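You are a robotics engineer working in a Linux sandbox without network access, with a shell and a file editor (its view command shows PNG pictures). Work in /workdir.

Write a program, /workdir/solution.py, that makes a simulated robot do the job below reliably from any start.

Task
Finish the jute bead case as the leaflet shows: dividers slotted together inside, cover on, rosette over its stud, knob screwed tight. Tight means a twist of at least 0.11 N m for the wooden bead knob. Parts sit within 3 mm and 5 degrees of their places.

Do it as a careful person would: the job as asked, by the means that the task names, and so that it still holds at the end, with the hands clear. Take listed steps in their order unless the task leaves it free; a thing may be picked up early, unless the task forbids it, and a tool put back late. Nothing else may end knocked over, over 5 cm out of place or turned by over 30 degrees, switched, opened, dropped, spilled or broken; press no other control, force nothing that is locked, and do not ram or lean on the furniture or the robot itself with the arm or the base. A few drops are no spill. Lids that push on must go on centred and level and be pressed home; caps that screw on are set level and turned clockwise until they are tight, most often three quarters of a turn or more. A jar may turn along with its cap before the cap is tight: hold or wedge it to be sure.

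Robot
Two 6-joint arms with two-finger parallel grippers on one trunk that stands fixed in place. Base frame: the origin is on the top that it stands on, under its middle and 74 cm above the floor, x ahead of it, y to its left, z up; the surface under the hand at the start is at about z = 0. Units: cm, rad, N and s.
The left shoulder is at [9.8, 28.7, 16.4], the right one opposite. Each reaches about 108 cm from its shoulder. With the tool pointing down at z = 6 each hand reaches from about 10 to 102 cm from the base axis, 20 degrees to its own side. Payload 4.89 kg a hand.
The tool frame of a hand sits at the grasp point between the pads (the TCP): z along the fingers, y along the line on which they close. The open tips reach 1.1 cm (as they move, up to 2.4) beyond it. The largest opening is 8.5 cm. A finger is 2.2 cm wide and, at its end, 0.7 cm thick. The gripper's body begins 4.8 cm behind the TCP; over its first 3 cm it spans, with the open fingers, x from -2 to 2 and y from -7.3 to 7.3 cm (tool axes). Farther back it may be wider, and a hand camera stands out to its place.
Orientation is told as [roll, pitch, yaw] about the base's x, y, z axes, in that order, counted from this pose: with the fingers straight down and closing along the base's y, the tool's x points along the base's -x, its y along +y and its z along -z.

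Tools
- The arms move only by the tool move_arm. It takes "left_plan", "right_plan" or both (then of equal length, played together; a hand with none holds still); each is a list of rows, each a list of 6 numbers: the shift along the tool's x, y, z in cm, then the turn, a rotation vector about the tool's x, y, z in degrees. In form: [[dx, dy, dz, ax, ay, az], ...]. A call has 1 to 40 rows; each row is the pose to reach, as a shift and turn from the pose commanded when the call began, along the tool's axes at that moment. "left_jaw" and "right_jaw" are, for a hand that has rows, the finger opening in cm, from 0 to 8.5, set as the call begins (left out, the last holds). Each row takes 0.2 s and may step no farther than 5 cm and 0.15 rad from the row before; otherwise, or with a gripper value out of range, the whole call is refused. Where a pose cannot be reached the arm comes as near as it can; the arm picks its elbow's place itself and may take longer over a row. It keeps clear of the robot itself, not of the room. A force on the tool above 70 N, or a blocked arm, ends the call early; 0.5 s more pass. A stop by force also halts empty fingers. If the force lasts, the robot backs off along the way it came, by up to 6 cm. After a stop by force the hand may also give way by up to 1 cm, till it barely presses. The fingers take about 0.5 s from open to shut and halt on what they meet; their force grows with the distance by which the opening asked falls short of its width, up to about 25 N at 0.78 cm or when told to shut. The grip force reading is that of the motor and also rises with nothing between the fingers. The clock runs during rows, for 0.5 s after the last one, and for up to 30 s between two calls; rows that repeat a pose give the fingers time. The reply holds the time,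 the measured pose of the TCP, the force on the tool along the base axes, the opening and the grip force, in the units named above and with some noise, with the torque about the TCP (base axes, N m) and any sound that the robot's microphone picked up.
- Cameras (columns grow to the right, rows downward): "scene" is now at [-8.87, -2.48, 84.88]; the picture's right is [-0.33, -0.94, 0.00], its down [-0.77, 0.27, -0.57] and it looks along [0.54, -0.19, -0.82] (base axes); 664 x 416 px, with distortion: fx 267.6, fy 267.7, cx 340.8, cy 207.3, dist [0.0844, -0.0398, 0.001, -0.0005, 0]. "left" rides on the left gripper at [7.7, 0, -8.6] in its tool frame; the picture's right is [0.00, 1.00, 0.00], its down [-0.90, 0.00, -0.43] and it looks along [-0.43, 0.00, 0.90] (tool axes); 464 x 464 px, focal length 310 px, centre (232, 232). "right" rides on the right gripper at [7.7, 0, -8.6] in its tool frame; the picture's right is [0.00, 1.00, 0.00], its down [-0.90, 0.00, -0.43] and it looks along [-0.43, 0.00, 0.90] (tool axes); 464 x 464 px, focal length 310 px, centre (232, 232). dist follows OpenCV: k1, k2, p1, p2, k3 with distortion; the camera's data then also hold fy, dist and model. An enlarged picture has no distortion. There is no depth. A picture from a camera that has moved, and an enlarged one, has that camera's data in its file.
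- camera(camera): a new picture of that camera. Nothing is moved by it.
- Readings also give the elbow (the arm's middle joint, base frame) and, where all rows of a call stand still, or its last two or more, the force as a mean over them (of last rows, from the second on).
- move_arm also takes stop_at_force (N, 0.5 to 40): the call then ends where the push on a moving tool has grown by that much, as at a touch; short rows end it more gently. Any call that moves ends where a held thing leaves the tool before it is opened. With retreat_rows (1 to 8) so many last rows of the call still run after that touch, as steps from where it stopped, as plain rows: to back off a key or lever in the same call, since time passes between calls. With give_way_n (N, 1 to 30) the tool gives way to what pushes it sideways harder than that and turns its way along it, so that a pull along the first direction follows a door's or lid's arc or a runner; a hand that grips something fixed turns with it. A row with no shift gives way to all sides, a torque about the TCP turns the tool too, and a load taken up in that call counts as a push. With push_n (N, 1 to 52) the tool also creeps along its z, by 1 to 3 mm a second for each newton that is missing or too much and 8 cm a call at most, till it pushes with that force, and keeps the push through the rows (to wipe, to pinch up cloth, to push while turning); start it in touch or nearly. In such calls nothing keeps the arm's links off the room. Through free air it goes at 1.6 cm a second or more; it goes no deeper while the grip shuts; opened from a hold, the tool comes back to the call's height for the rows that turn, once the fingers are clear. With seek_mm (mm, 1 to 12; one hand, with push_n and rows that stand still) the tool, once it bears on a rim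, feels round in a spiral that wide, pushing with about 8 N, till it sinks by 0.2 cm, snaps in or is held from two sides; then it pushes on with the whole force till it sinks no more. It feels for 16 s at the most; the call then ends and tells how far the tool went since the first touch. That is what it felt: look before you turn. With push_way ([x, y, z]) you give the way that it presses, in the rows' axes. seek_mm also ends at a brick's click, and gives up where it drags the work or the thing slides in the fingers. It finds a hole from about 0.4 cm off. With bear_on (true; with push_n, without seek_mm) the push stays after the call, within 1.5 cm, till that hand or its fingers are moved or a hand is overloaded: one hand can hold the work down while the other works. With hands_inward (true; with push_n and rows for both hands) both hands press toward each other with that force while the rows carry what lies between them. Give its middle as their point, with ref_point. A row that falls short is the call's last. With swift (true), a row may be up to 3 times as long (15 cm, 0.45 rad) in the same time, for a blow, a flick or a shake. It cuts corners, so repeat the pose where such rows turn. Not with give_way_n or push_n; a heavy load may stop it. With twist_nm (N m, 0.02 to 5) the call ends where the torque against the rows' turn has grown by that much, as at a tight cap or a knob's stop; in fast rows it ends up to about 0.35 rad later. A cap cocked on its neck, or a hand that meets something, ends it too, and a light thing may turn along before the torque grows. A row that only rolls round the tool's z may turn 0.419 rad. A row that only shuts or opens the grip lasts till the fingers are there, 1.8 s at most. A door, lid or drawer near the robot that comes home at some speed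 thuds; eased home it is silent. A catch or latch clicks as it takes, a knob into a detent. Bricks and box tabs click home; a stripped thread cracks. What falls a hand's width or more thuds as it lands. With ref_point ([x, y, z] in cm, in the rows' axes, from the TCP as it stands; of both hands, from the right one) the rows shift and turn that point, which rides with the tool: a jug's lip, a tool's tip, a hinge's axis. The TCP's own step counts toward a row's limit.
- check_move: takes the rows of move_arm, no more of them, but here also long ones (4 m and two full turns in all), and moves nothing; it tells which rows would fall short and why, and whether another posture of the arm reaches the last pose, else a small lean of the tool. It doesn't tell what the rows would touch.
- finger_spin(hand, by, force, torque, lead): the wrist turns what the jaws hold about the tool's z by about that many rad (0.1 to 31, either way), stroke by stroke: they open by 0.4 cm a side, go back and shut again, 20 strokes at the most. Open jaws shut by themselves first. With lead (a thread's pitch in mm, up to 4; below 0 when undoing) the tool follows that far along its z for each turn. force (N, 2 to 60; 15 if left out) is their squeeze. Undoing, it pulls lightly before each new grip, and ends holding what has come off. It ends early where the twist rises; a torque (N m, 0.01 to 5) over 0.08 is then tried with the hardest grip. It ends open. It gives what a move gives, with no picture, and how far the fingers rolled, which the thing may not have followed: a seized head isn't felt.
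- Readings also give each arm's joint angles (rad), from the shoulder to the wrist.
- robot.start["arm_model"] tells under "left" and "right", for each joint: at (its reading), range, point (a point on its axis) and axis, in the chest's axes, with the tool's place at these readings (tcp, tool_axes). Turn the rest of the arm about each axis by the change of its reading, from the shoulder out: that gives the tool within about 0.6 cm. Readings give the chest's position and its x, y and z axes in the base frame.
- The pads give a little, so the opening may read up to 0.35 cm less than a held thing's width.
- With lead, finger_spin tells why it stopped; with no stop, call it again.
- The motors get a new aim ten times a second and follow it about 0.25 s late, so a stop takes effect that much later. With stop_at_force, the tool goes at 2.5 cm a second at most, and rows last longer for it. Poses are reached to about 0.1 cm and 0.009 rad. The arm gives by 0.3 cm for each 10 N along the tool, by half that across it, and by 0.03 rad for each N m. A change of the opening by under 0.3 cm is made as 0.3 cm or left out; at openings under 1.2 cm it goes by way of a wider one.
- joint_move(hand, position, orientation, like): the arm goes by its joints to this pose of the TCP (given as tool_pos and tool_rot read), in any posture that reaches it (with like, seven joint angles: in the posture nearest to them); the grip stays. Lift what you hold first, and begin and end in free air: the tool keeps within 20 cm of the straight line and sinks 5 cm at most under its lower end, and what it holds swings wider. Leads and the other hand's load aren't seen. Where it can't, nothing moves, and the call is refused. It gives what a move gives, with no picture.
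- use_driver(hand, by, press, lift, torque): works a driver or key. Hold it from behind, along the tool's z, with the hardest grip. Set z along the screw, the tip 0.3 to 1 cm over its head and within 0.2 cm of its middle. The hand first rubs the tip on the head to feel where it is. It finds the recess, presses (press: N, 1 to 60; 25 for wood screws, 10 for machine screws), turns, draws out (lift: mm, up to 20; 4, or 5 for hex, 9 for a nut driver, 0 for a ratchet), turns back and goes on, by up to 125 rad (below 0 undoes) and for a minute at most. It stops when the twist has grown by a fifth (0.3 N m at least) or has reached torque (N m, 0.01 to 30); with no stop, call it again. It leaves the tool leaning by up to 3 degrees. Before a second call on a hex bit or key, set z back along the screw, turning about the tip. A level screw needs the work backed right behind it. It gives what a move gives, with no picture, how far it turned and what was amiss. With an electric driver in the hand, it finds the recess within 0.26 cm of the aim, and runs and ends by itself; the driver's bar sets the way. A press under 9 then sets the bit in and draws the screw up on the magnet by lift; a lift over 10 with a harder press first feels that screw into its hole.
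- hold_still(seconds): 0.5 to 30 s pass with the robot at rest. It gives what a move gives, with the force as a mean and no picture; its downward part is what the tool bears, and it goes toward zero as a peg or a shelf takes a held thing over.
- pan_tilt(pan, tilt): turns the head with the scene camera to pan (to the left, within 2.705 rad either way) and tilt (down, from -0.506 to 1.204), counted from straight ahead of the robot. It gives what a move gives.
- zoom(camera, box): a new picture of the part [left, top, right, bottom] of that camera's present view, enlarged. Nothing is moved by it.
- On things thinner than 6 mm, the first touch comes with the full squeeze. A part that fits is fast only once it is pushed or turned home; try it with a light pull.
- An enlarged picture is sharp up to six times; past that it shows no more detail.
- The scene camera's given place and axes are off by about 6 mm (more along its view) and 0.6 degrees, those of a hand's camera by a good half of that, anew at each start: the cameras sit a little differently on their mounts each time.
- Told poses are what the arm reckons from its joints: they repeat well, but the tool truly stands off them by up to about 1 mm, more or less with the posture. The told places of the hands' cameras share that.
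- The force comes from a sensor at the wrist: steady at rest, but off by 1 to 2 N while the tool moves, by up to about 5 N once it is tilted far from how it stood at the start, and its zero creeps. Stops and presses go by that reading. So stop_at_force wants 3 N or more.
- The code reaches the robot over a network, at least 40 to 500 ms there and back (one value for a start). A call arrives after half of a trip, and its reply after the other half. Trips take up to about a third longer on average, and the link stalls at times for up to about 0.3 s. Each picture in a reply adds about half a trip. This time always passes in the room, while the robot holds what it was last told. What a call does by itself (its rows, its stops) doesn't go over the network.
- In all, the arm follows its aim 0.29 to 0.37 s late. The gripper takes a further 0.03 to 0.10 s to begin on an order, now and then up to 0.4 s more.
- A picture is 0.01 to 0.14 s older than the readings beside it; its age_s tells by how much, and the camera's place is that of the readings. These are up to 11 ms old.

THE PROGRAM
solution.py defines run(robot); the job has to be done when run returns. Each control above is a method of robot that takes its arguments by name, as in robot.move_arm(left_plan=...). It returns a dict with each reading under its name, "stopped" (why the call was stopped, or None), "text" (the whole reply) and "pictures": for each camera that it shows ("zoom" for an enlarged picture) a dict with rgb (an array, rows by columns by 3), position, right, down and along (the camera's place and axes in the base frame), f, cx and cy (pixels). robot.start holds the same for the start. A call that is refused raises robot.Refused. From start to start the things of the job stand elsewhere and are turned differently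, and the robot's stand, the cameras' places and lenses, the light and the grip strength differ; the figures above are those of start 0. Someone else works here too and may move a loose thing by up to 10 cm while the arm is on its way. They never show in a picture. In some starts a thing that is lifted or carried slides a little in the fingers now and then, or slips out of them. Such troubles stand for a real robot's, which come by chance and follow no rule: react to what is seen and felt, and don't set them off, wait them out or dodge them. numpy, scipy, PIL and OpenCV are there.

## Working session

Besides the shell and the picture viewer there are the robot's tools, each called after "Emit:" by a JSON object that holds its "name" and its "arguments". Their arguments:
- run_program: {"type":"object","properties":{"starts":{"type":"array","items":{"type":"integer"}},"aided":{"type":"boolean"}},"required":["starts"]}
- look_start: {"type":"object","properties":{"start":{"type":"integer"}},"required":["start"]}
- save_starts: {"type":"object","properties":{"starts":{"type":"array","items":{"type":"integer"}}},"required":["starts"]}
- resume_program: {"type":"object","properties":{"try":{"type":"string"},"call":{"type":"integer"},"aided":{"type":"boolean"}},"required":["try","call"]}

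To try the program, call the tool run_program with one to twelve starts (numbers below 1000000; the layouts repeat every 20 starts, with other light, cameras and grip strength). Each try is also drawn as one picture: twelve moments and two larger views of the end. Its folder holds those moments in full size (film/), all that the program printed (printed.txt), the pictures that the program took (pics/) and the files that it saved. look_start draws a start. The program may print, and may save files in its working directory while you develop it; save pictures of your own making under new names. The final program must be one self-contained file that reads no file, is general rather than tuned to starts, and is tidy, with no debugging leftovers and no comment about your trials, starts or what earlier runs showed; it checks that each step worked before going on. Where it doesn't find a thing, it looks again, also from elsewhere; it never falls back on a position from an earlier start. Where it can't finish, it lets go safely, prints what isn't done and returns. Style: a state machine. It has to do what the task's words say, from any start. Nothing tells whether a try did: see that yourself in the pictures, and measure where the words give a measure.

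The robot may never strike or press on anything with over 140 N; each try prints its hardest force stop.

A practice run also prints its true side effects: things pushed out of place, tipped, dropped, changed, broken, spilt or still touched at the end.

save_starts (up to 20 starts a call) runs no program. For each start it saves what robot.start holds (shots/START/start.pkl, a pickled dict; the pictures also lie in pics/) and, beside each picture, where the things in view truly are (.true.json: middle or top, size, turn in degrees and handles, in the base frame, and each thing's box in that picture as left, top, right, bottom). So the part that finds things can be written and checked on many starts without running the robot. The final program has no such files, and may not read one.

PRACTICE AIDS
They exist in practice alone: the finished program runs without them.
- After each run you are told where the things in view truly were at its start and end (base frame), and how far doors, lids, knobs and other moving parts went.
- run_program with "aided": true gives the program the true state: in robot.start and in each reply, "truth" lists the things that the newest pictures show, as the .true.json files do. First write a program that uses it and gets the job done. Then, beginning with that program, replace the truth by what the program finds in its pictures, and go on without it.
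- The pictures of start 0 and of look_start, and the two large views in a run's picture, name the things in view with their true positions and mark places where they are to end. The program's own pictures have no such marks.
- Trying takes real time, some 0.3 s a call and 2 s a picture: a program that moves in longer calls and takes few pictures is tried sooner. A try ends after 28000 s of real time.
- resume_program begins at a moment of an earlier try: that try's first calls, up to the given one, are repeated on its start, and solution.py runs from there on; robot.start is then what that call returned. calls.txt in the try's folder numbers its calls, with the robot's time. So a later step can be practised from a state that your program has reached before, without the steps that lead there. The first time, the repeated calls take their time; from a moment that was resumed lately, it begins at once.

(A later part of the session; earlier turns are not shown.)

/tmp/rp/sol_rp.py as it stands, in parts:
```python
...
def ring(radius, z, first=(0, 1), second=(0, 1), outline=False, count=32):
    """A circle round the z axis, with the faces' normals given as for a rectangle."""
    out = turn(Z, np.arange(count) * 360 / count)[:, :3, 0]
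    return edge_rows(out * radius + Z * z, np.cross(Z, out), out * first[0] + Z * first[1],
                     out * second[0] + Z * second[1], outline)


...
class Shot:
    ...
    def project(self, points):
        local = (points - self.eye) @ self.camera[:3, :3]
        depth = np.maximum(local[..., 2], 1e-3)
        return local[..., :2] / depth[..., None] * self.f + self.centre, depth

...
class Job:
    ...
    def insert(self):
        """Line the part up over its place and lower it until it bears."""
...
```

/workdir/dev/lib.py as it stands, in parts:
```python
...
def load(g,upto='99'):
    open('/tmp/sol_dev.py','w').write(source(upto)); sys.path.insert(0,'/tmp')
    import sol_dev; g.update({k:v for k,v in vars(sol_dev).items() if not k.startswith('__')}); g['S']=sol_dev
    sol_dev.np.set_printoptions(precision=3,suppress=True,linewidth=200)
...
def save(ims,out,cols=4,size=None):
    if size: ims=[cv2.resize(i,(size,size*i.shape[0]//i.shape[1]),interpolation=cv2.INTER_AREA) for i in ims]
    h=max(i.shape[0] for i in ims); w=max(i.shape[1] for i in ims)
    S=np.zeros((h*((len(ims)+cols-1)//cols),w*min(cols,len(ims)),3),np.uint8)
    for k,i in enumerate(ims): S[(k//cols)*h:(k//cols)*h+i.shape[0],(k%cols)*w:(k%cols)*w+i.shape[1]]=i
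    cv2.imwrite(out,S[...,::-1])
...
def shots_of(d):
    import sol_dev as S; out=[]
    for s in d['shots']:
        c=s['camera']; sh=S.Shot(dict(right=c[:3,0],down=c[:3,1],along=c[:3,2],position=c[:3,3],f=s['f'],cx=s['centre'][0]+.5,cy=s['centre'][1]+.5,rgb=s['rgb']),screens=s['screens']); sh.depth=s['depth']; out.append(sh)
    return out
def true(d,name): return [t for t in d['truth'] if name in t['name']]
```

```bash
cd /workdir && cat dev/src/70_job.py
```

```text
# ---------------------------------------------------------------------- the state machine

STANDOFF = 5.0  # from where a grasp is checked and approached
BACK_OFF = shift(z=-np.linspace(0, STANDOFF, 5))
STEEPEST = 65  # degrees that a hand may lean
MEETING_POINT = (22, 0, 14)  # where a part changes hands
SETBACKS_PER_PART = 3


class Job:
    """Each state is a method that returns the next state."""

    def __init__(self, robot):
        self.robot, self.cell = robot, Cell(robot)
        self.part = self.arm = self.grasp = self.goal = None
        self.overviews, self.doubted, self.setbacks = [], [], Counter()

    def run(self):
        state = self.survey
        while state:
            try:
                state = state()
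            except (Setback, self.robot.Refused) as trouble:
                state = self.after(trouble)

    def after(self, trouble):
        """The state in which to go on after a setback."""
        print(f"Setback: {trouble}")
        self.setbacks[self.part] += 1
        if self.spent:
            return self.give_up
        if not self.part:
            return self.survey
        if isinstance(trouble, Dropped):
            return self.note_drop
        return self.carry_over if self.holder else self.find

    @property
    def spent(self):
        return self.setbacks[self.part] > SETBACKS_PER_PART

    @property
    def holder(self):
        return next((arm for arm in self.cell.arms if arm.part), None)

    # ---- getting to know the table

    def overview(self, arm, x, y, pitch):
        """A picture from high up, or None if the arm can't get there."""
        goals = tool_pose((x, y, 36), np.array([0, 30, -30]), pitch)
        if self.cell.travel(arm, goals[self.cell.gaps(arm, goals, alone=True) > 1]) is None:
            return None
        return self.cell.shoot(arm)

    def survey(self):
        """Find the case and the leaflet from above."""
        cell, attempt = self.cell, self.setbacks[None]
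        cell.board = cell.leaflet = None
        for arm in cell.arms:
            arm.slide(shift(z=max(37 - arm.aim[2, 3], 0)) @ arm.aim, jaw=8.5)
        x, y = 36 + 5 * (-1) ** attempt * (attempt > 0), 19 + 4 * (attempt % 3)
        shots = [self.overview(arm, x, np.copysign(y, arm.base[1]), 5) for arm in cell.arms]
        if None in shots:
            raise Setback("an arm found no way to a place over the table")
        grid = level_poses(np.arange(18, 46), np.arange(-20, 21), 0, range(0, 180, 6))
        case = max((best_level(CASE, [shot], grid, 0.45)[0] for shot in shots),
                   key=lambda fit: fit.score)
        grid = level_poses(np.arange(36, 62, 1.2), np.arange(-36, 37, 1.2), 0, range(-24, 25, 3))
        leaflet = best_level(LEAFLET, shots, grid, 0.6)[0]
        if case.support < 0.3:
            raise Setback("the case was not found")
        racked = [sum(scores(part.kind.shape, shots, pose[None], 0.4)[0]
                      for part, pose in zip(cell.parts, self.racked(board)))
                  for board in case.pose @ HALF_TURN]
        cell.board = case.pose @ HALF_TURN[np.argmax(racked)]
        cell.leaflet = leaflet.pose if leaflet.support > 0.25 else None
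        self.overviews = list(zip(cell.arms, shots))
        return self.calibrate

    @staticmethod
    def racked(board):
        return board @ shift(np.array(RACKS), 0, BOARD_TOP + 1.9) @ turn(Z, 90)

    def calibrate(self):
        """Look at the case's rim from several sides with each hand's camera."""
        cell, boards = self.cell, []
        middle = cell.board[:3, 3] + Z * RIM
        for arm in cell.arms[::-1]:
            cell.park(cell.other(arm))
            inward, shots = -np.sign(arm.base[1]), []
            for yaw, pitch, distance in ((90, -5, 24), (0, 10, 20), (-90, 15, 22), (-20, -15, 26)):
                tools = tool_pose((0, 0, 0), inward * yaw + np.array([0, 20, -20]), pitch)
                cameras = tools @ arm.lens
                rays = cameras[:, :3, :3] @ unit(np.array([0, -0.15, 1]))
                tools[:, :3, 3] = middle - distance * rays - cameras[:, :3, 3]
                if cell.travel(arm, tools[cell.gaps(arm, tools) > 1.5]) is not None:
                    shots.append(cell.shoot(arm).expect(NO_BOXES))
            arm.mount, board = calibrate(shots, cell.board)
            boards.append(board)
        cell.board = nudged(boards[0], difference(*boards) / 2)
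        return self.take_stock

    def take_stock(self):
        """Note roughly where every part lies, so that the hands keep clear of it."""
        cell = self.cell
        for arm, shot in self.overviews:
            shot.camera = shot.told @ arm.mount
        shots = [shot.expect(cell.things()) for _, shot in self.overviews]
        for part in cell.parts:
            part.near = cell.board[:3, 3]
        for part, pose in zip(cell.parts, self.racked(cell.board)):
            part.pose = pose
        for part in cell.parts[len(RACKS):]:
            fits = self.spot(part, shots)
            part.pose = fits[0].pose if fits and fits[0].seen else None
        return self.next_part

    def next_part(self):
        self.part = next((part for part in self.cell.parts if not part.done), None)
        return self.find if self.part else self.finish

    # ---- finding a part

    def spot(self, part, shots, guess=None):
        """Where the part may lie, going by these shots; the best fit comes first."""
        shape = part.kind.shape
        if not shape.sides:
            seeds = [round_poses(shots, shape.boxes[0, 0, 0])]
        else:
            seeds = [flat_poses(shape, shots) if guess is None else NO_BOXES]
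        if guess is not None:
            seeds.append(scatter(guess, leeway(0.4, 4), 600))
        elif part.kind is LID:
            grid = level_poses(np.arange(15, 52), np.arange(-55, 56), BOARD_TOP + 0.7,
                               range(0, 180, 6))
            grid = grid[np.any([shot.sees(grid[:, :3, 3] + Z) for shot in shots], 0)]
            seeds.append(np.reshape([fit.pose for fit in best_level(shape, shots, grid, 0.45)],
                                    (-1, 4, 4)))
        return resting_fits(self.cell, part, shots, np.concatenate(seeds))

    def views(self, part, points, radius, distance, count, face=None):
        """Pictures of the points from different sides, by the nearer hand if it can."""
        cell, shots = self.cell, []
        for arm in cell.nearest_first(np.mean(points, 0)):
            while len(shots) < count:
                eyes = [shot.eye for shot in shots] + self.doubted
                shot = cell.look(arm, points, radius, distance, eyes, 45, [part], face)
                if not shot:
                    break
                shots.append(self.registered(shot))
        return shots

    def registered(self, shot):
        cover = self.cell.cover
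        return register(shot, *((COVER, cover.pose) if cover.done else (CASE, self.cell.board)))

    def examine(self, part, guess):
        """Look closely at where the part is thought to be; tell if it is there."""
        shape = part.kind.shape
        shots = self.views(part, shape.landmarks(guess), shape.radius + 2.5,
                           17 + 0.6 * shape.radius, 2, part.kind.face(guess))
        fits = self.spot(part, shots, guess) if len(shots) == 2 else []
        if fits and fits[0].seen:
            part.pose = fits[0].pose
            return True
        return False

    def find(self):
        """Make sure of the part where it was last seen."""
        part = self.part
        if part.pose is None:
            return self.search
        if self.examine(part, part.pose):
            return self.judge
        part.near, part.pose = part.pose[:3, 3], None
        return self.search

    def search(self):
        """Look round where the part was last, and then over the rest of the table."""
        part = self.part
        grid = sorted(itertools.product((20, 40), range(-44, 45, 22)),
                      key=lambda spot: norm(spot - part.near[:2]))
        for x, y in [part.near[:2], *grid]:
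            points = (x, y, 3) + ring(7, 0, count=8)[:, :3]
            shots = self.views(part, points, 16, 30, 3)
            for fit in self.spot(part, shots)[:2]:
                if fit.support > 0.3 and self.examine(part, fit.pose):
                    return self.judge
        raise Setback(f"the {part.kind.name} was not found")

    def offset(self, part):
        """How far the part lies from its place, in cm and in degrees."""
        places = self.cell.place_of(part) @ part.kind.symmetries
        steps = difference(part.pose, places)
        if part.on:
            return norm(steps[0, :3]), degrees_between(part.pose[:3, 2], places[:, :3, 2]).min()
        return norm(steps[0, :3]), np.degrees(norm(steps[:, 3:], axis=1).min())

    def judge(self):
        """Decide what is left to do with a part that has just been seen."""
        part = self.part
        distance, angle = self.offset(part)
        if part.kind is BEAD:
            return self.screw if distance < KNOB_TRAVEL + 0.3 and angle < 10 else self.reach
        if distance > 0.25 or angle > 4:
            return self.reach
        print(f"The {part.kind.name} sits {10 * distance:.1f} mm and {angle:.1f} degrees "
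              "from its place.")
        part.done = True
        return self.next_part

    # ---- taking a part

    def placings(self, arm, grip, opening):
        """Tool poses that put the part in its place when held so, the easiest first."""
        cell, part = self.cell, self.part
        tools = cell.place_of(part) @ part.kind.symmetries @ inv(grip)
        tools = tools[lean_of(tools) < STEEPEST]
        for height in (0, part.kind.hover):
            gaps = cell.gaps(arm, shift(z=height) @ tools, gripper_boxes(opening), [part], True)
            tools = tools[gaps > 0.1]
        turning = norm(difference(arm.aim, tools)[:, 3:], axis=1)
        return tools[np.argsort(arm.strain(tools) + turning / 2)]

    def handovers(self, giver, grip, opening):
        """Ways to pass the part on: where it is held out, and the other hand's grasp of it."""
        cell, part, taker = self.cell, self.part, self.cell.other(giver)
        in_the_way = np.concatenate(inv(grip) @ BACK_OFF[:, None] @ gripper_boxes(opening))
        hands = np.array([np.concatenate(grasp.tool @ BACK_OFF[::2, None] @ gripper_boxes(grasp.opening))
                          for grasp in part.kind.grasps])
        apart = np.concatenate([clearance(some, in_the_way, 2.5) for some in np.array_split(hands, 20)])
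        for index in np.argsort([grasp.cost for grasp in part.kind.grasps] - 6 * apart):
            grasp = part.kind.grasps[index]
            tools = np.array([inv(grip), grasp.tool])
            if (apart[index] < 0.4 or degrees_between(*tools[:, :3, 2]) > 2 * STEEPEST
                    or not len(self.placings(taker, inv(grasp.tool), grasp.opening))):
                continue
            upright = frame(axes=rotation(swing(unit(tools[:, :3, 2].sum(0)), -Z)))
            poses = shift(*MEETING_POINT) @ ANY_TURN @ upright
            giving, taking = poses @ tools[0], poses @ tools[1]
            room = np.min([cell.gaps(giver, giving, gripper_boxes(opening), [part], True),
                           cell.gaps(taker, taking, gripper_boxes(grasp.opening), [part], True),
                           clearance(giver.posture(giving)[0], taker.posture(taking)[0], 4) - 2], 0)
            outward = giving[:, 1, 2] * np.sign(giver.base[1])
            costs = 4 * outward + giver.strain(giving) / 2 + taker.strain(taking) / 2
            if (room > 1).any():
                yield poses[np.where(room > 1, costs, np.inf).argmin()], grasp

    def grasps(self, arm):
        """The grasps for which this arm has room, the easiest first."""
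        cell, part = self.cell, self.part
        tools = part.pose @ np.array([grasp.tool for grasp in part.kind.grasps])
        costs = [grasp.cost for grasp in part.kind.grasps] + lean_of(tools) / 12 + arm.strain(tools)
        for index in np.argsort(costs):
            grasp, way = part.kind.grasps[index], tools[index] @ BACK_OFF
            if lean_of(way[0]) < STEEPEST and all(
                    cell.gaps(arm, poses, gripper_boxes(opening), [part], True).min() > 0
                    for poses, opening in ((way, grasp.opening), (way[:1], grasp.width))):
                yield grasp

    def reach(self):
        """Bring a hand to the best grasp: one that lets it place the part, or else pass it on."""
        cell, part = self.cell, self.part
        tests = ((lambda *hold: len(self.placings(*hold)), 40),
                 (lambda *hold: next(self.handovers(*hold), None), 3))
        for (test, count), arm in itertools.product(tests, cell.nearest_first(part.pose[:3, 3])):
            useful = (grasp for grasp in self.grasps(arm)
                      if test(arm, inv(grasp.tool), grasp.opening))
            if self.approach(arm, part.pose, list(itertools.islice(useful, count))):
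                return self.close
        raise Setback(f"no hand can get at the {part.kind.name}")

    def approach(self, arm, pose, grasps):
        """Go to just short of one of the grasps; tell if there was a way."""
        goals = [pose @ grasp.tool @ BACK_OFF[-1] for grasp in grasps]
        index = self.cell.travel(arm, goals, grasps[0].opening, STANDOFF) if grasps else None
        if index is not None:
            self.arm, self.grasp = arm, grasps[index]
        return index is not None

    def close(self):
        """Make sure that the part is still there, take it, and lift it clear."""
        cell, part, arm, grasp, giver = self.cell, self.part, self.arm, self.grasp, self.holder
        shape, name = part.kind.shape, part.kind.name
        guess = giver.load if giver else part.pose
        shots = [cell.shoot(each, guess[:3, 3], shape.radius + 1, [part])
                 for each in (arm, giver) if each]
        for shot in shots if giver else ():
            shot.squeeze = giver.squeeze()
        play = leeway(0.3, 5) if giver else leeway((0.2, 0.2, 0.04), (0.7, 0.7, 1.5))
        fit = fit_near(shape, shots, guess, play, 1500)
        if not fit.seen:
            raise Setback(f"the {name} is no longer where it was seen")
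        goal = fit.pose @ grasp.tool
        arm.slide(goal @ shift(z=-3), jaw=grasp.opening)
        arm.slide(goal @ shift(z=grasp.feel), 0.35, stop_at_force=4)
        reached = (inv(arm.tool) @ goal)[2, 3] < 0.4
        if reached:
            arm.set_jaw(grasp.closed)
        if not reached or not 0.15 < arm.width - grasp.closed < 1.4:
            arm.set_jaw(grasp.opening)
            arm.slide(arm.aim @ BACK_OFF[-1])
            raise Setback(f"the fingers did not get hold of the {name}")
        aside = (inv(fit.pose) @ arm.tool)[:3, 3] - grasp.tool[:3, 3]
        pose = fit.pose @ frame(grasp.tool[:3, 1] * (aside @ grasp.tool[:3, 1]))
        if giver:
            giver.let_go()
        arm.take_up(part, pose, grasp)
        part.pose = None
        if giver:
            giver.slide(giver.aim @ BACK_OFF[-1] @ BACK_OFF[-1])
            cell.park(giver)
        else:
            rise = max(LOW_THINGS - lowest(arm.tool @ arm.hand_boxes()), part.kind.entry + 1)
            arm.slide(shift(z=rise) @ arm.aim, 1.5)
        return self.carry_over

    def hand_over(self):
        """Hold the part out, and bring the other hand to a grasp that lets it place the part."""
        cell, giver = self.cell, self.holder
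        taker = cell.other(giver)
        for pose, grasp in itertools.islice(self.handovers(giver, giver.grip, giver.grasp.opening), 4):
            cell.park(taker)
            if (cell.travel(giver, [pose @ inv(giver.grip)]) is not None
                    and self.approach(taker, giver.load, [grasp])):
                return self.close
        return self.set_down

    def note_drop(self):
        """Draw back from where the part fell."""
        arm = self.holder
        self.part.near = arm.let_go()[:3, 3]
        arm.slide(shift(z=6) @ arm.aim, jaw=8.5)
        return self.search

    def set_down(self):
        """Put the part on a free spot of the table, to take it anew."""
        cell, part, arm = self.cell, self.part, self.holder
        boxes = arm.hand_boxes()
        x, y, yaw = combos(range(14, 44, 4), range(-40, 41, 8), (0, 45, -45, 90, -90))
        tools = shift(x, y) @ turn(Z, yaw) @ frame(axes=arm.aim[:3, :3])
        tools = shift(z=BOARD_TOP + 1.5 - lowest(tools[:, None] @ boxes)) @ tools
        tools = tools[cell.gaps(arm, tools, alone=True) > 1.2]
        tools = tools[np.argsort(norm(difference(arm.aim, tools) * ([1] * 3 + [5] * 3), axis=1))]
        cell.travel(arm, tools[:24:3])
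        drop = lowest(arm.tool @ boxes)
        arm.slide(shift(z=-drop - 0.3) @ arm.aim, 0.4, stop_at_force=4)
        part.pose = arm.let_go()
        arm.slide(arm.aim @ BACK_OFF[-1])
        return self.give_up if self.spent else self.find

    # ---- putting it in its place

    def carry_over(self):
        """Carry the part to just over its place; beside the stud, so that this stays in view."""
        cell, part, arm = self.cell, self.part, self.holder
        aside = part.kind.shape.radius if part.on else 0
        goals = [shift(*(-aside * unit(tool[:2, 0])), part.kind.hover) @ tool
                 for tool in self.placings(arm, arm.grip, arm.grasp.opening)[:8]]
        if not goals or cell.travel(arm, goals) is None:
            return self.hand_over
        return self.align

    def measure(self):
        """See from both hands how the part is held; gives its place as the holding hand sees it."""
        cell, part, arm = self.cell, self.part, self.holder
        shape, flat = part.kind.shape, part.kind in DIVIDERS
        seat, base = (STUD, part.on.pose) if part.on else (CASE, cell.board)
        points = np.vstack([shape.landmarks(arm.load), seat.landmarks(base)])
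        middle = (points.min(0) + points.max(0)) / 2
        radius = norm(points - middle, axis=1).max() + 1
        eyes = [(arm.tool @ arm.lens)[:3, 3]] + self.doubted
        side = cell.look(cell.other(arm), points, radius, 26, eyes, 55, [part.on],
                         part.kind.face(arm.load) if flat else None)
        if not side:
            raise Setback(f"the other hand can't get a view of the {part.kind.name}")
        arm.follow(arm.aim[None])
        own = cell.shoot(arm, middle, radius, [part.on])
        covering = np.concatenate([arm.load @ shape.boxes, cell.things([part.on])])
        fit = fit_near(seat, [own.expect(covering)], base,
                       leeway((0.15, 0.15, 0.03), (0.05, 0.05, 0.3)))
        base = fit.pose if fit.seen else base
        register(side.expect(covering), seat, base)
        shots = [shot.expect(cell.things()) for shot in (own, side)]
        for shot in shots:
            shot.squeeze = arm.squeeze()
        play = leeway((0.5, 0.06, 0.5), (1, 8, 1) if flat else (1.5, 6, 6), arm.tool[:3, :3])
        fit = fit_near(shape, shots, arm.load, play, 3000)
        if not fit.seen:
            self.doubted = [side.eye]
            raise Setback(f"the {part.kind.name} is not seen in the hand")
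        arm.grip = inv(arm.tool) @ fit.pose
        return base @ part.place

    def align(self):
        """Measure the part in the hand, and work out the tool pose that seats it."""
        part, arm = self.part, self.holder
        places = self.measure() @ part.kind.symmetries
        held = arm.load
        place = places[norm(difference(held, places)[:, 3:], axis=1).argmin()]
        if part.on:
            place = frame(place[:3, 3], rotation(swing(held[:3, 2], place[:3, 2])) @ held[:3, :3])
        self.goal, self.doubted = place @ inv(arm.grip), []
        return self.insert

    def insert(self):
        """Line the part up over its place and lower it until it bears."""
        part, arm, kind = self.part, self.holder, self.part.kind
        above = shift(z=kind.hover) @ self.goal
        if norm(difference(arm.aim, above)[3:]) > 0.04:
            arm.slide(shift(z=0.7) @ arm.aim)
        for _ in range(3):
            arm.slide(above, 1.5)
            if norm((arm.load - above @ arm.grip)[:2, 3]) < 0.06:
                break
        for push in (kind.push, 2.5 * kind.push):
            arm.slide(shift(z=-0.5) @ self.goal, 0.2 if part.on else 0.3, stop_at_force=push)
            height = arm.tool[2, 3] - self.goal[2, 3]
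            if height < 0.15 or height > kind.entry - 0.5:
                break
        if height > 0.3:
            arm.slide(above, 1.0)
            raise Setback(f"the {kind.name} stuck {height:.1f} cm over its place")
        return self.release

    def release(self):
        arm = self.arm = self.holder
        self.part.pose = arm.let_go()
        arm.slide(shift(z=2) @ arm.aim @ shift(z=-3), 2.0)
        return self.check

    def check(self):
        """Look from both hands at the part that has been let go."""
        cell, part = self.cell, self.part
        shape = part.kind.shape
        middle, radius = (part.pose, 4) if part.on else (cell.board @ shift(z=RIM), 10)
        shots = [self.registered(cell.shoot(arm, middle[:3, 3], radius, [part]))
                 for arm in cell.arms]
        fit = fit_near(shape, shots, part.pose, leeway(0.3, 3))
        if fit.seen:
            part.pose = fit.pose
        if not fit.seen or self.judge() == self.reach:
            raise Setback(f"the {part.kind.name} is not seen in its place")
        return self.screw if part.kind is BEAD else self.next_part

    def screw(self):
        """Take the knob from straight above and turn it until it is tight."""
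        cell, part, arm = self.cell, self.part, self.arm
        cell.park(cell.other(arm))
        centre = np.append(cell.place_of(part)[:2, 3], part.pose[2, 3])
        tool = tool_pose(centre + Z * (fingertip(2.4) - 0.6))
        if cell.travel(arm, [shift(z=3) @ tool], 3.8) is None:
            raise Setback("the hand can't get over the knob")
        arm.slide(tool, 0.4, stop_at_force=5)
        for _ in range(6):
            reply = self.robot.finger_spin(hand=arm.side, by=25, force=15, torque=0.2, lead=1.0)
            arm.took(reply)
            if reply["stopped"]:
                break
        arm.slide(shift(z=5) @ arm.aim, jaw=4.5)
        self.examine(part, part.pose)
        part.done = True
        return self.next_part

    # ---- ending

    def finish(self):
        for arm in self.cell.arms:
            self.cell.park(arm)
        print("The bead case is finished.")

    def give_up(self):
        left = ", ".join(part.kind.name for part in self.cell.parts if not part.done)
        print(f"Not done: {left}")


def run(robot):
    Job(robot).run()
```

```bash
cd /workdir && cat dev/wrap.py dev/build.sh dev/log.sh dev/replay.py dev/resume.py dev/lib.py dev/grab.py; ls dev runs
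```

```text
# ===================== DEV WRAPPER =====================
import pickle as _pk, sys as _sys, time as _time, traceback as _tb, contextlib as _cl
np.set_printoptions(precision=2,suppress=True,linewidth=220)
class _Rec:
    def __init__(s,robot): s._r=robot; s.start=robot.start; s.Refused=robot.Refused; s.calls=[]; s.last=robot.start; s.truth=robot.start.get('truth'); s.t=0
    def __getattr__(s,name):
        def call(**kw):
            hook=globals().get('_before')
            if hook: hook(s,name,kw)
            try: r=getattr(s._r,name)(**kw)
            except s.Refused as e:
                s.calls.append((name,kw,str(e))); print('   REFUSED',name,e); raise
            s.calls.append((name,kw,{k:({c:{a:b for a,b in p.items() if a!='rgb'} for c,p in v.items()} if k=='pictures' else v) for k,v in r.items()}))
            s.truth=r.get('truth',s.truth); s.t=r.get('t',s.t)
            if name not in('camera','zoom','check_move'):
                ex=[l for l in r['text'].split('\n') if not l.startswith(('t:','left_','right_','chest','head','left joints','right joints'))]
                h=kw.get('hand') or ('left' if 'left_plan' in kw else 'right')
                if ex or r['stopped']: print(f'   #{len(s.calls)}',name,h,r[h+'_tool_pos'],'F',r[h+'_wrist_force'],'w',r[h+'_gripper_width'],r['stopped'] or '',' | '.join(ex)[:160].replace('the force on the tool changed by as much as was asked; commanded pose now lies on the row\'s line','touch'))
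            elif name=='check_move' and 'every row' not in r['text']: print(f'   #{len(s.calls)} check',r['text'][:110].replace('\n',' '))
            return r
        return call
_REC=None; _FITS=[]; _SNAP=[]
def _snap(j,nm):
    c=j.cell; ix=lambda p:None if p is None else c.parts.index(p); g=lambda x:x and dict(vars(x))
    return _pk.dumps(dict(n=len(_REC.calls),state=nm,board=c.board,leaflet=c.leaflet,parts=[(p.pose,p.near,p.done) for p in c.parts],part=ix(j.part),arm=j.arm and c.arms.index(j.arm),grasp=g(j.grasp),goal=j.goal,
      arms=[dict(mount=a.mount,aim=a.aim,jaw=a.jaw,tool=a.tool,width=a.width,part=ix(a.part),grip=a.grip,grasp=g(a.grasp),least_width=a.least_width) for a in c.arms]))
def _restore(j,s):
    c=j.cell; P=lambda i:None if i is None else c.parts[i]; G=lambda d:d and Grasp(**{k:d.get(k,0) for k in Grasp.__dataclass_fields__})
    c.board,c.leaflet=s['board'],s['leaflet']
    for p,v in zip(c.parts,s['parts']): p.pose,p.near,p.done=v
    for a,d in zip(c.arms,s['arms']): vars(a).update(d); a.part=P(d['part']); a.grasp=G(d['grasp'])
    j.part,j.arm,j.grasp,j.goal=P(s['part']),None if s['arm'] is None else c.arms[s['arm']],G(s['grasp']),s['goal']
    return getattr(j,s['state'])
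def _name(shape):
    for n,s in (('long',LONG.shape),('short',SHORT.shape),('cover',COVER),('rosette',ROSETTE),('knob',KNOB),('jute',CASE),('leaflet',LEAFLET),('stud',STUD)):
        if shape is s or (shape.boxes is s.boxes and len(s.boxes)): return n
    return '?'
def _err(n,pose):
    c=pose[:3,3]+pose[:3,2]*{'cover':1.6,'stud':1.6,'jute':3.5,'leaflet':13.3}.get(n,0)+pose[:3,0]*{'leaflet':9.5}.get(n,0)
    T=[t for t in (_REC.truth or []) if {'stud':'cover','jute':'jute bead case'}.get(n,n) in t['name']]
    s=f'{c} tilt {degrees_between(pose[:3,2],Z):.1f} yaw {np.degrees(np.arctan2(pose[1,0],pose[0,0])):.1f}'
    if T:
        t=min(T,key=lambda t:norm(c-t['centre'])); s+=f"  ERR {c-t['centre']} true tilt {t['tilt']} yaw {t['yaw']:.0f}"
    return s
def _note(tag,shape,shots,f):
    n=_name(shape)
    print(f'   #{len(_REC.calls)} f{len(_FITS)} {tag} {n} x{len(shots)}',f'sup {f.support:.2f} {np.round(f.found).astype(int)}/{np.round(f.expected).astype(int)}{"" if f.seen else " UNSEEN"} sc {f.score:.0f} {_err(n,f.pose)}' if f else None)
    hook=globals().get('_onfit')
    if hook: hook(len(_FITS),tag,shape,shots,f)
    _FITS.append(None)
def _patch():
    g=globals()
    fn=g['fit_near']
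    def fit_near(shape,shots,*a,**k):
        f=fn(shape,shots,*a,**k); who=_sys._getframe(1).f_code.co_name
        if who not in('calibrate','<listcomp>','register'): _note(who,shape,shots,f)
        return f
    g['fit_near']=fit_near
    bl=g['best_level']
    def best_level(shape,shots,*a,**k):
        f=bl(shape,shots,*a,**k); _note('level',shape,shots,f[0]); return f
    g['best_level']=best_level
    cal=g['calibrate']
    def calibrate(shots,board):
        m,b=cal(shots,board); s=to_step(m); print('   mount',len(shots),s[:3],np.degrees(s[3:]),'board',_err('jute',b)); return m,b
    g['calibrate']=calibrate
    sp=Job.spot
    def spot(self,part,shots,*a,**k):
        f=sp(self,part,shots,*a,**k); _note('spot '+str([int(g.score) for g in f]),part.kind.shape,shots,f[0] if f else None); return f
    Job.spot=spot
    for nm,f in list(vars(Job).items()):
        if callable(f) and nm in _STATES:
            def mk(f,nm):
                def w(self):
                    print(f'[{nm}] {self.part.kind.name if self.part else ""} #{len(_REC.calls)} t={_REC.t} cpu={_time.process_time()-_T0:.0f}')
                    _SNAP.append(_snap(self,nm))
                    hook=globals().get('_onstate')
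                    return (hook and hook(self,nm)) or f(self)
                return w
            setattr(Job,nm,mk(f,nm))
_STATES='survey calibrate take_stock find search reach close note_drop carry_over align insert release check screw finish give_up hand_over press tighten review nudge set_down'.split()
_run=run
def run(robot):
    global _REC,_T0
    _T0=_time.process_time(); _REC=_Rec(robot); _patch()
    if '_RESUME' in globals():
        st,snap=_pk.loads(_RESUME)
        for p in st['pictures'].values(): p['rgb']=np.zeros((464,464,3),np.uint8)
        _REC.start=st; first=Job.survey
        def survey(self): Job.survey=first; return _restore(self,snap)
        Job.survey=survey
    with open('log.txt','w',buffering=1) as f, _cl.redirect_stdout(f):
        try: _run(_REC)
        except Exception: _tb.print_exc(file=f)
    st={k:({c:{a:b for a,b in p.items() if a!='rgb'} for c,p in v.items()} if k=='pictures' else v) for k,v in _REC.start.items()}
    _pk.dump(_SNAP,open('snap.pkl','wb'))
    _pk.dump((st,_REC.calls),open('calls.pkl','wb'))
    L=open('log.txt').read().split('\n')
    print('setbacks',sum(l.startswith('Setback') for l in L),'|',[l for l in L if l][-1][:150])
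#!/bin/sh
# build.sh final | dev [extra hook file]
cd /workdir
if [ "$1" = final ]; then cat dev/src/*.py > solution.py; else cat dev/src/*.py dev/wrap.py $2 > solution.py; fi
python3 -m pyflakes solution.py 2>/dev/null | head; python3 -c "import ast;ast.parse(open('solution.py').read())"
#!/bin/sh
sed -e 's/stopped in row \([0-9]*\) ([a-z]* hand): the force on the tool changed by.*/touch r\1/' -e 's/stopped in row [0-9]* ([a-z]* hand): the held thing left.*/LEFT TOOL/' -e 's/  */ /g' -e 's/\[ /[/g' -e 's/ \]/]/g' -e 's/ true tilt/ T/' -e 's/ cpu=[0-9]*//' -e 's/move_arm //' "$1/log.txt" | grep -v 'measure jute' | awk '/^\[/{printf "%s%s ", (p?"":""), $1; p=1; next}{print; p=0}' | cut -c1-${W:-190}
"""replay.py RUN [--cur] [fit numbers to draw...]; replays a recorded run, saving chosen fits to /tmp/fit_N.pkl and pics/a.png"""
import re,sys,os,glob,pickle,types,numpy as np,cv2
sys.path.insert(0,'/workdir/dev')
import lib
class End(BaseException): pass
class Fake:
    class Refused(Exception): pass
    def __init__(s,run):
        s.run=run; st,s.calls=pickle.load(open(run+'/calls.pkl','rb')); s.n=0; s.files=sorted((f for f in glob.glob(run+'/pics/*.png') if re.match(r'\d+_(left|right|zoom|scene).png',os.path.basename(f)) and not os.path.basename(f).startswith('000')),key=lambda f:int(os.path.basename(f).split('_')[0])); s.start=s.fill(st,0)
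    def fill(s,r,n):
        r=dict(r); r['pictures']={c:dict(p,rgb=cv2.imread(s.files.pop(0))[...,::-1].copy() if n else np.zeros((464,464,3),np.uint8)) for c,p in r.get('pictures',{}).items()}; return r
    def __getattr__(s,name):
        def call(**kw):
            if s.n>=len(s.calls) or s.calls[s.n][0]!=name: print('REPLAY ENDS at',s.n,name); raise End
            r=s.calls[s.n][2]; s.n+=1
            if isinstance(r,str): raise s.Refused(r)
            return s.fill(r,s.n)
        return call
def replay(run,cur=False,onfit=None,onstate=None):
    run=os.path.abspath(run)
    src=lib.source()+open('/workdir/dev/wrap.py').read() if cur else open(run+'/solution.py').read()
    os.makedirs('/tmp/rp',exist_ok=True); open('/tmp/rp/sol_rp.py','w').write(src); sys.path.insert(0,'/tmp/rp'); sys.modules.pop('sol_rp',None); sys.dont_write_bytecode=True
    import sol_rp as m
    if onfit: m._onfit=onfit
    if onstate:
        old=getattr(m,'_onstate',None); m._onstate=lambda j,n: onstate(j,n) or (old and old(j,n))
    cwd=os.getcwd(); os.chdir('/tmp/rp')
    try: m.run(Fake(run))
    except End: pass
    finally: os.chdir(cwd)
    return m
if __name__=='__main__':
    want=[int(a) for a in sys.argv[2:] if a.isdigit()]; ims=[]
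    def onfit(i,tag,shape,shots,f):
        if i in want:
            for s in shots:
                im=lib.overlay(s,[(shape,f.pose)] if f else []); cv2.putText(im,f'f{i} {tag}',(3,14),0,.5,(255,255,0)); ims.append(im)
            if i==max(want): raise End
    replay(sys.argv[1],'--cur' in sys.argv,onfit)
    if ims: lib.save(ims,'pics/a.png',4)
"""resume.py RUN STATE PARTINDEX [nth] [hookfile]: build solution.py to resume at that state; prints the call number"""
import sys,pickle,os,subprocess
sys.path.insert(0,'/workdir/dev')
run,state,part=sys.argv[1:4]; nth=int(sys.argv[4]) if len(sys.argv)>4 else 0
if not os.path.exists(run+'/snap.pkl'): sys.exit('no snap')
snaps=[pickle.loads(s) for s in pickle.load(open(run+'/snap.pkl','rb'))]
st,calls=pickle.load(open(run+'/calls.pkl','rb'))
s=[x for x in snaps if x['state']==state and x['part']==int(part)][nth]
off=sum(1 for l in open(run+'/calls.txt') if l[0].isdigit())-len(calls)
open('/tmp/hook_res.py','w').write('_RESUME='+repr(pickle.dumps((st,s)))+'\n'+(open(sys.argv[5]).read() if len(sys.argv)>5 else ''))
subprocess.run(['/workdir/dev/build.sh','dev','/tmp/hook_res.py']); print('resume',run,'call',s['n']+off,'(offset',off,')')
import sys,glob,pickle,time,types
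sys.path.insert(0,'/workdir/dev')
def source(upto='99'):
    return ''.join(open(f).read() for f in sorted(glob.glob('/workdir/dev/src/*.py')) if f.split('/')[-1][:2]<=upto)
def load(g,upto='99'):
    open('/tmp/sol_dev.py','w').write(source(upto)); sys.path.insert(0,'/tmp')
    import sol_dev; g.update({k:v for k,v in vars(sol_dev).items() if not k.startswith('__')}); g['S']=sol_dev
    sol_dev.np.set_printoptions(precision=3,suppress=True,linewidth=200)
import numpy as np, cv2
def overlay(shot,items,edges=None,scale=1):
    im=cv2.resize(shot.rgb,None,fx=scale,fy=scale,interpolation=cv2.INTER_CUBIC)
    if edges is not None:
        e=shot.edge_map(edges)
        for (u,v),w in zip(e.points[:-1],e.weight): im[min(int((v+.5)*scale),im.shape[0]-1),min(int((u+.5)*scale),im.shape[1]-1)]=(0,int(255*w),255)
    for shape,pose in items:
        n,p,a,g,q,c,l=shot.match(shape,pose[None],0.04)
        for (u,v),qq in zip((shot.project(p@shot.squeeze[:3,:3].T+shot.squeeze[:3,3])[0]+.5)*scale-.5,q/np.maximum(l,1e-6)): cv2.circle(im,(int(u*16),int(v*16)),22,(0,255,0) if qq>.3 else (255,0,0),-1,cv2.LINE_AA,4)
    return im
def save(ims,out,cols=4,size=None):
    if size: ims=[cv2.resize(i,(size,size*i.shape[0]//i.shape[1]),interpolation=cv2.INTER_AREA) for i in ims]
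    h=max(i.shape[0] for i in ims); w=max(i.shape[1] for i in ims)
    S=np.zeros((h*((len(ims)+cols-1)//cols),w*min(cols,len(ims)),3),np.uint8)
    for k,i in enumerate(ims): S[(k//cols)*h:(k//cols)*h+i.shape[0],(k%cols)*w:(k%cols)*w+i.shape[1]]=i
    cv2.imwrite(out,S[...,::-1])
def sub(f,a,b):
    f=glob.glob(f'/workdir/dev/src/{f}*')[0] if f.isdigit() else f
    s=open(f).read(); assert s.count(a)==1,(f,a,s.count(a)); open(f,'w').write(s.replace(a,b))
def between(f,a,b,new):
    f=glob.glob(f'/workdir/dev/src/{f}*')[0] if f.isdigit() else f
    s=open(f).read(); i=s.index(a); j=s.index(b,i) if b else len(s); open(f,'w').write(s[:i]+new+s[j:])
def shots_of(d):
    import sol_dev as S; out=[]
    for s in d['shots']:
        c=s['camera']; sh=S.Shot(dict(right=c[:3,0],down=c[:3,1],along=c[:3,2],position=c[:3,3],f=s['f'],cx=s['centre'][0]+.5,cy=s['centre'][1]+.5,rgb=s['rgb']),screens=s['screens']); sh.depth=s['depth']; out.append(sh)
    return out
def true(d,name): return [t for t in d['truth'] if name in t['name']]
"""grab.py RUN OUT N...: save the shots of these fits"""
import sys; sys.path.insert(0,'/workdir/dev')
import replay,pickle,numpy as np
run,out=sys.argv[1:3]; want=[int(a) for a in sys.argv[3:]]; D={}; J=[]
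def onfit(i,tag,shape,shots,f):
    import sol_rp as m
    if i in want:
        h=J[-1].holder
        D[i]=dict(tag=tag,shots=[dict(rgb=s.rgb,camera=s.camera,f=s.f,centre=s.centre,screens=s.screens,depth=s.depth) for s in shots],pose=f.pose if f else None,truth=m._REC.truth,tool=h and h.tool,width=h and h.width,grip=h and h.grip,board=J[-1].cell.board,leaflet=J[-1].cell.leaflet,poses=[p.pose for p in J[-1].cell.parts],part=J[-1].part and J[-1].cell.parts.index(J[-1].part))
        if i==max(want): raise replay.End
replay.replay(run,onstate=lambda j,n:J.append(j),onfit=onfit)
pickle.dump(D,open(out,'wb'))
dev:
base.py
build.sh
c1.py
c2.py
c3.py
d1.py
d2.py
ex1.py
ex10.py
ex2.py
ex3.py
ex4.py
ex5.py
ex6.py
ex7.py
ex8.py
ex9.py
f1.py
f2.py
g1.py
g2.py
geo.py
grab.py
lib.py
log.sh
mount1.pkl
mounts.pkl
replay.py
resume.py
sheet.py
src
t1.py
t2.py
v1.py
v2.py
v3.py
v4.py
wrap.py

runs:
002_start1
003_start1
004_start1
005_start1
006_start1
007_start1
008_start0
008_start2
008_start3
008_start4
008_start5
008_start6
008_start7
008_start8
009_start1
010_start1
011_start1
012_start7
013_start9
014_start1
014_start7
015_start7
015_start9
016_start2
016_start8
```

```bash
cd /workdir && dev/log.sh runs/016_start8 | tail -32; timeout 550 python3 dev/grab.py runs/016_start8 /tmp/ros.pkl 38 39 41 42 43 44 46 >/dev/null; ls -la /tmp/ros.pkl
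```

```text
[release] [check]  #160 f31 check short x2 sup 0.82 [36 39]/[41 51] sc 56 [32.54 4.34 3.3] tilt 0.6 yaw 179.7 ERR [0.04 0.04 0.] T 0 yaw 0
The short divider sits 0.1 mm and 0.6 degrees from its place.
[find]  #166 f32 spot [125, 74, 68] cover x2 sup 0.53 [114 122]/[229 216] sc 125 [36.48 -20.37 3.31] tilt 0.4 yaw 116.7 ERR [-0.02 0.03 0.11] T 0 yaw -63
[reach] [close]  #169 f33 close cover x1 sup 0.58 [115]/[198] sc 62 [36.5 -20.38 3.31] tilt 0.4 yaw 116.7 ERR [0. 0.02 0.11] T 0 yaw -63
[carry_over] [align]  #181 f35 measure cover x2 sup 0.54 [84 82]/[155 151] sc 81 [32.44 0.48 9.79] tilt 1.8 yaw 89.6 ERR [-0.06 -0.02 -0.01] T 0 yaw -90
[insert]  #184 right [32.49, 0.55, 9.78] F [-0.7, -0.7, 0.3] w 3.25 touch r9
Setback: the cover stuck 0.4 cm over its place
[carry_over] [align]  #192 f37 measure cover x2 sup 0.53 [75 84]/[163 138] sc 74 [32.48 0.53 9.68] tilt 4.7 yaw 89.6 ERR [-0.02 0.03 -0.22] T 3 yaw -89
[insert]  #195 right [32.47, 0.52, 9.78] F [-0.6, -0.8, 0.6] w 3.25 touch r10
[release] [check]  #199 f38 check cover x2 sup 0.50 [131 76]/[208 204] sc 91 [32.5 0.75 7.61] tilt 0.2 yaw 90.1 ERR [0.1 0.25 -0.09] T 0 yaw -90
The cover sits 2.3 mm and 0.3 degrees from its place.
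[find]  #205 f39 spot [41, 38, 17, 11] rosette x2 sup 0.47 [48 32]/[87 85] sc 41 [20.67 -38.15 1.1] tilt 14.3 yaw -0.4 ERR [-0.03 0.05 -0.] T 17 yaw 170
[reach] [close]  #208 f40 close rosette x1 sup 0.02 [2]/[88] UNSEEN sc -11 [20.65 -38.18 1.1] tilt 14.3 yaw -0.4 ERR [5.25 -3.18 0.6] T 0 yaw 179
Setback: the rosette is no longer where it was seen
[find]  #212 check right hand would fall short: row 5, 6, 7, 8, 9, 10 (row 5: the arm would meet the robot's body; short by 0.4 c
 #215 f41 spot [21, 19, 13, 11, 9, 8] rosette x2 sup 0.65 [24 11]/[36 17] sc 22 [15.41 -34.9 0.24] tilt 177.7 yaw 27.0 ERR [0.01 0.1 -0.26] T 0 yaw 179
[reach] Setback: no hand can get at the rosette
[find]  #219 check right hand would fall short: row 9, 10, 11 (row 9: the arm would meet the robot's body; short by 0.1 cm and 0.
 #222 f42 spot [42, 40, 20, 10, 5, 5] rosette x2 sup 0.55 [34 42]/[68 71] sc 43 [15.42 -34.92 0.2] tilt 177.6 yaw 27.6 ERR [0.02 0.08 -0.3] T 0 yaw 179
[reach] Setback: no hand can get at the rosette
[find]  #224 check right hand would fall short: row 3, 4, 5, 6, 7, 8, 9 (row 3: the arm would meet the robot's body; short by 0.3
 #228 f43 spot [45, 40, 20, 13, 11, 6] rosette x2 sup 0.52 [45 42]/[85 81] sc 45 [15.41 -34.91 0.5] tilt 1.7 yaw -0.2 ERR [0.01 0.09 -0.] T 0 yaw 179
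[reach]  #229 check right hand would fall short: row 15, 16 (row 15: the arm would meet the robot's body; short by 0.5 cm and 0.0 
 #230 check right hand would fall short: row 17 (row 17: the arm would meet the robot's body; short by 1.0 cm and 0.0 rad;
[close]  #233 f44 close rosette x1 sup 0.54 [47]/[88] sc 24 [15.46 -34.94 0.5] tilt 1.7 yaw -0.2 ERR [0.06 0.06 -0.] T 0 yaw 179
[carry_over]  #238 check right hand would fall short: row 13 (row 13: the arm would meet the other arm; short by 0.7 cm and 0.0 rad; no
 #239 check right hand would fall short: row 13 (row 13: the arm would meet the other arm; short by 5.1 cm and 0.0 rad; no
 #240 check right hand would fall short: row 13 (row 13: the arm would meet the other arm; short by 4.7 cm and 0.0 rad; no
[align]  #247 f45 measure stud x1 sup 0.00 [0]/[0] UNSEEN sc 0 [32.5 0.75 7.61] tilt 0.2 yaw 90.1 ERR [0.1 0.25 -0.09] T 0 yaw -90
 #247 f46 measure rosette x2 sup 0.32 [27 23]/[87 69] UNSEEN sc 14 [32.47 3.16 11.51] tilt 4.6 yaw 60.0 ERR [-0.03 -0.04 0.01] T 37 yaw -125
Setback: the rosette is not seen in the hand
[give_up] Not done: rosette, knob
-rw-r--r-- 1 agent agent 11294447 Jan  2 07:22 /tmp/ros.pkl
```

```bash
cd /workdir && cat > dev/r1.py <<'E'
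import sys; sys.path.insert(0,'dev')
import lib,pickle,cv2
lib.load(globals())
D=pickle.load(open('/tmp/ros.pkl','rb'))
ims=[]
for i in (39,42,43,44,46):
    for s in lib.shots_of(D[i]):
        t=lib.true(D[i],'rosette')[0]
        u,v=s.project(np.array(t['centre']))[0]; d=norm(s.eye-t['centre']); h=int(3.2*s.f/d)
        im=cv2.getRectSubPix(s.rgb,(2*h,2*h),(u,v)); ims.append(cv2.resize(im,(400,400),interpolation=cv2.INTER_CUBIC))
print(t)
lib.save(ims,'pics/a.png',3)
E
python3 dev/r1.py
```

```text
{'name': 'pierced rosette', 'centre': [32.5, 3.2, 11.5], 'size': [4.8, 4.8, 0.9], 'yaw': -125.0, 'tilt': 37, 'foot_top_z': [9.2, 13.9]}
```

View /workdir/pics/a.png

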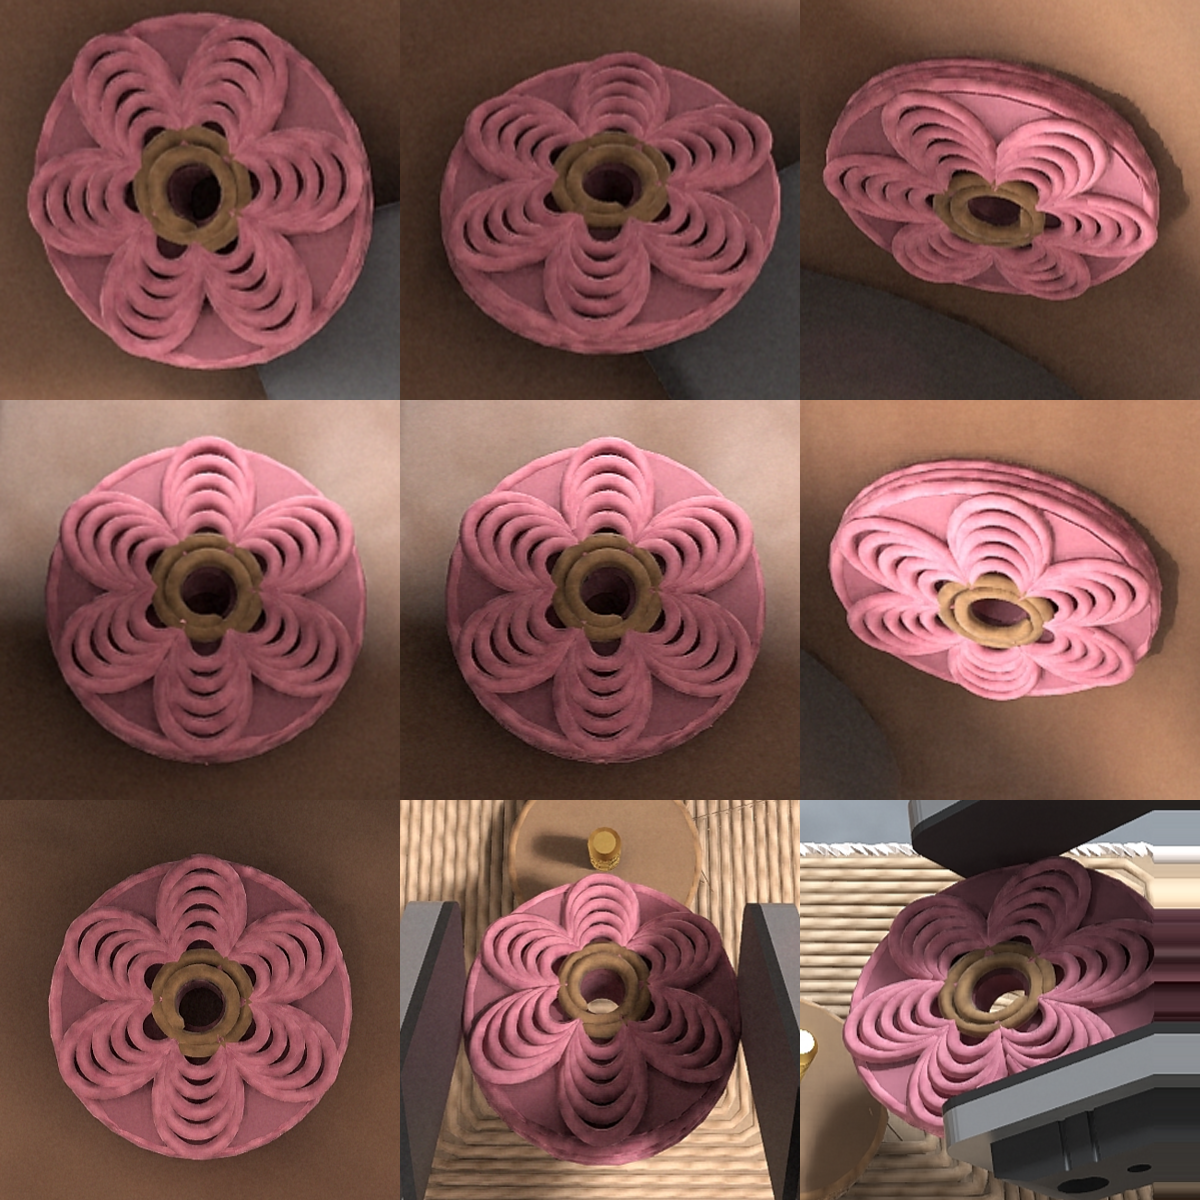

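```bash
cd /workdir && cat > dev/r2.py <<'E'
import sys; sys.path.insert(0,'dev')
import lib,pickle,cv2
lib.load(globals())
D=pickle.load(open('/tmp/ros.pkl','rb'))
ims=[]
rings=[(2.4,-0.38,(255,255,0)),(2.38,0.05,(0,255,0)),(0.8,0.3,(0,255,255)),(0.37,0.36,(255,255,255)),(2.38,0.36,(0,0,255))]
for i,k in ((43,0),(43,1),(42,1),(44,0)):
    s=lib.shots_of(D[i])[k]
    c=np.array([15.41,-34.91,0.45]) if i!=44 else np.array([15.46,-34.94,0.45])
    u,v=s.project(c)[0]; d=norm(s.eye-c); h=int(2.9*s.f/d); K=600/(2*h)
    im=cv2.resize(cv2.getRectSubPix(s.rgb,(2*h,2*h),(u,v)),(600,600),interpolation=cv2.INTER_CUBIC)
    for r,z,col in rings:
        for p in (s.project(ring(r,z,count=48 if r>1 else 20)[:,:3]+c)[0]-(u,v))*K+299.5: cv2.circle(im,(int(p[0]),int(p[1])),2,col,-1)
    ims.append(im)
lib.save(ims,'pics/a.png',2)
E
python3 dev/r2.py
```

```text
(no output)
```

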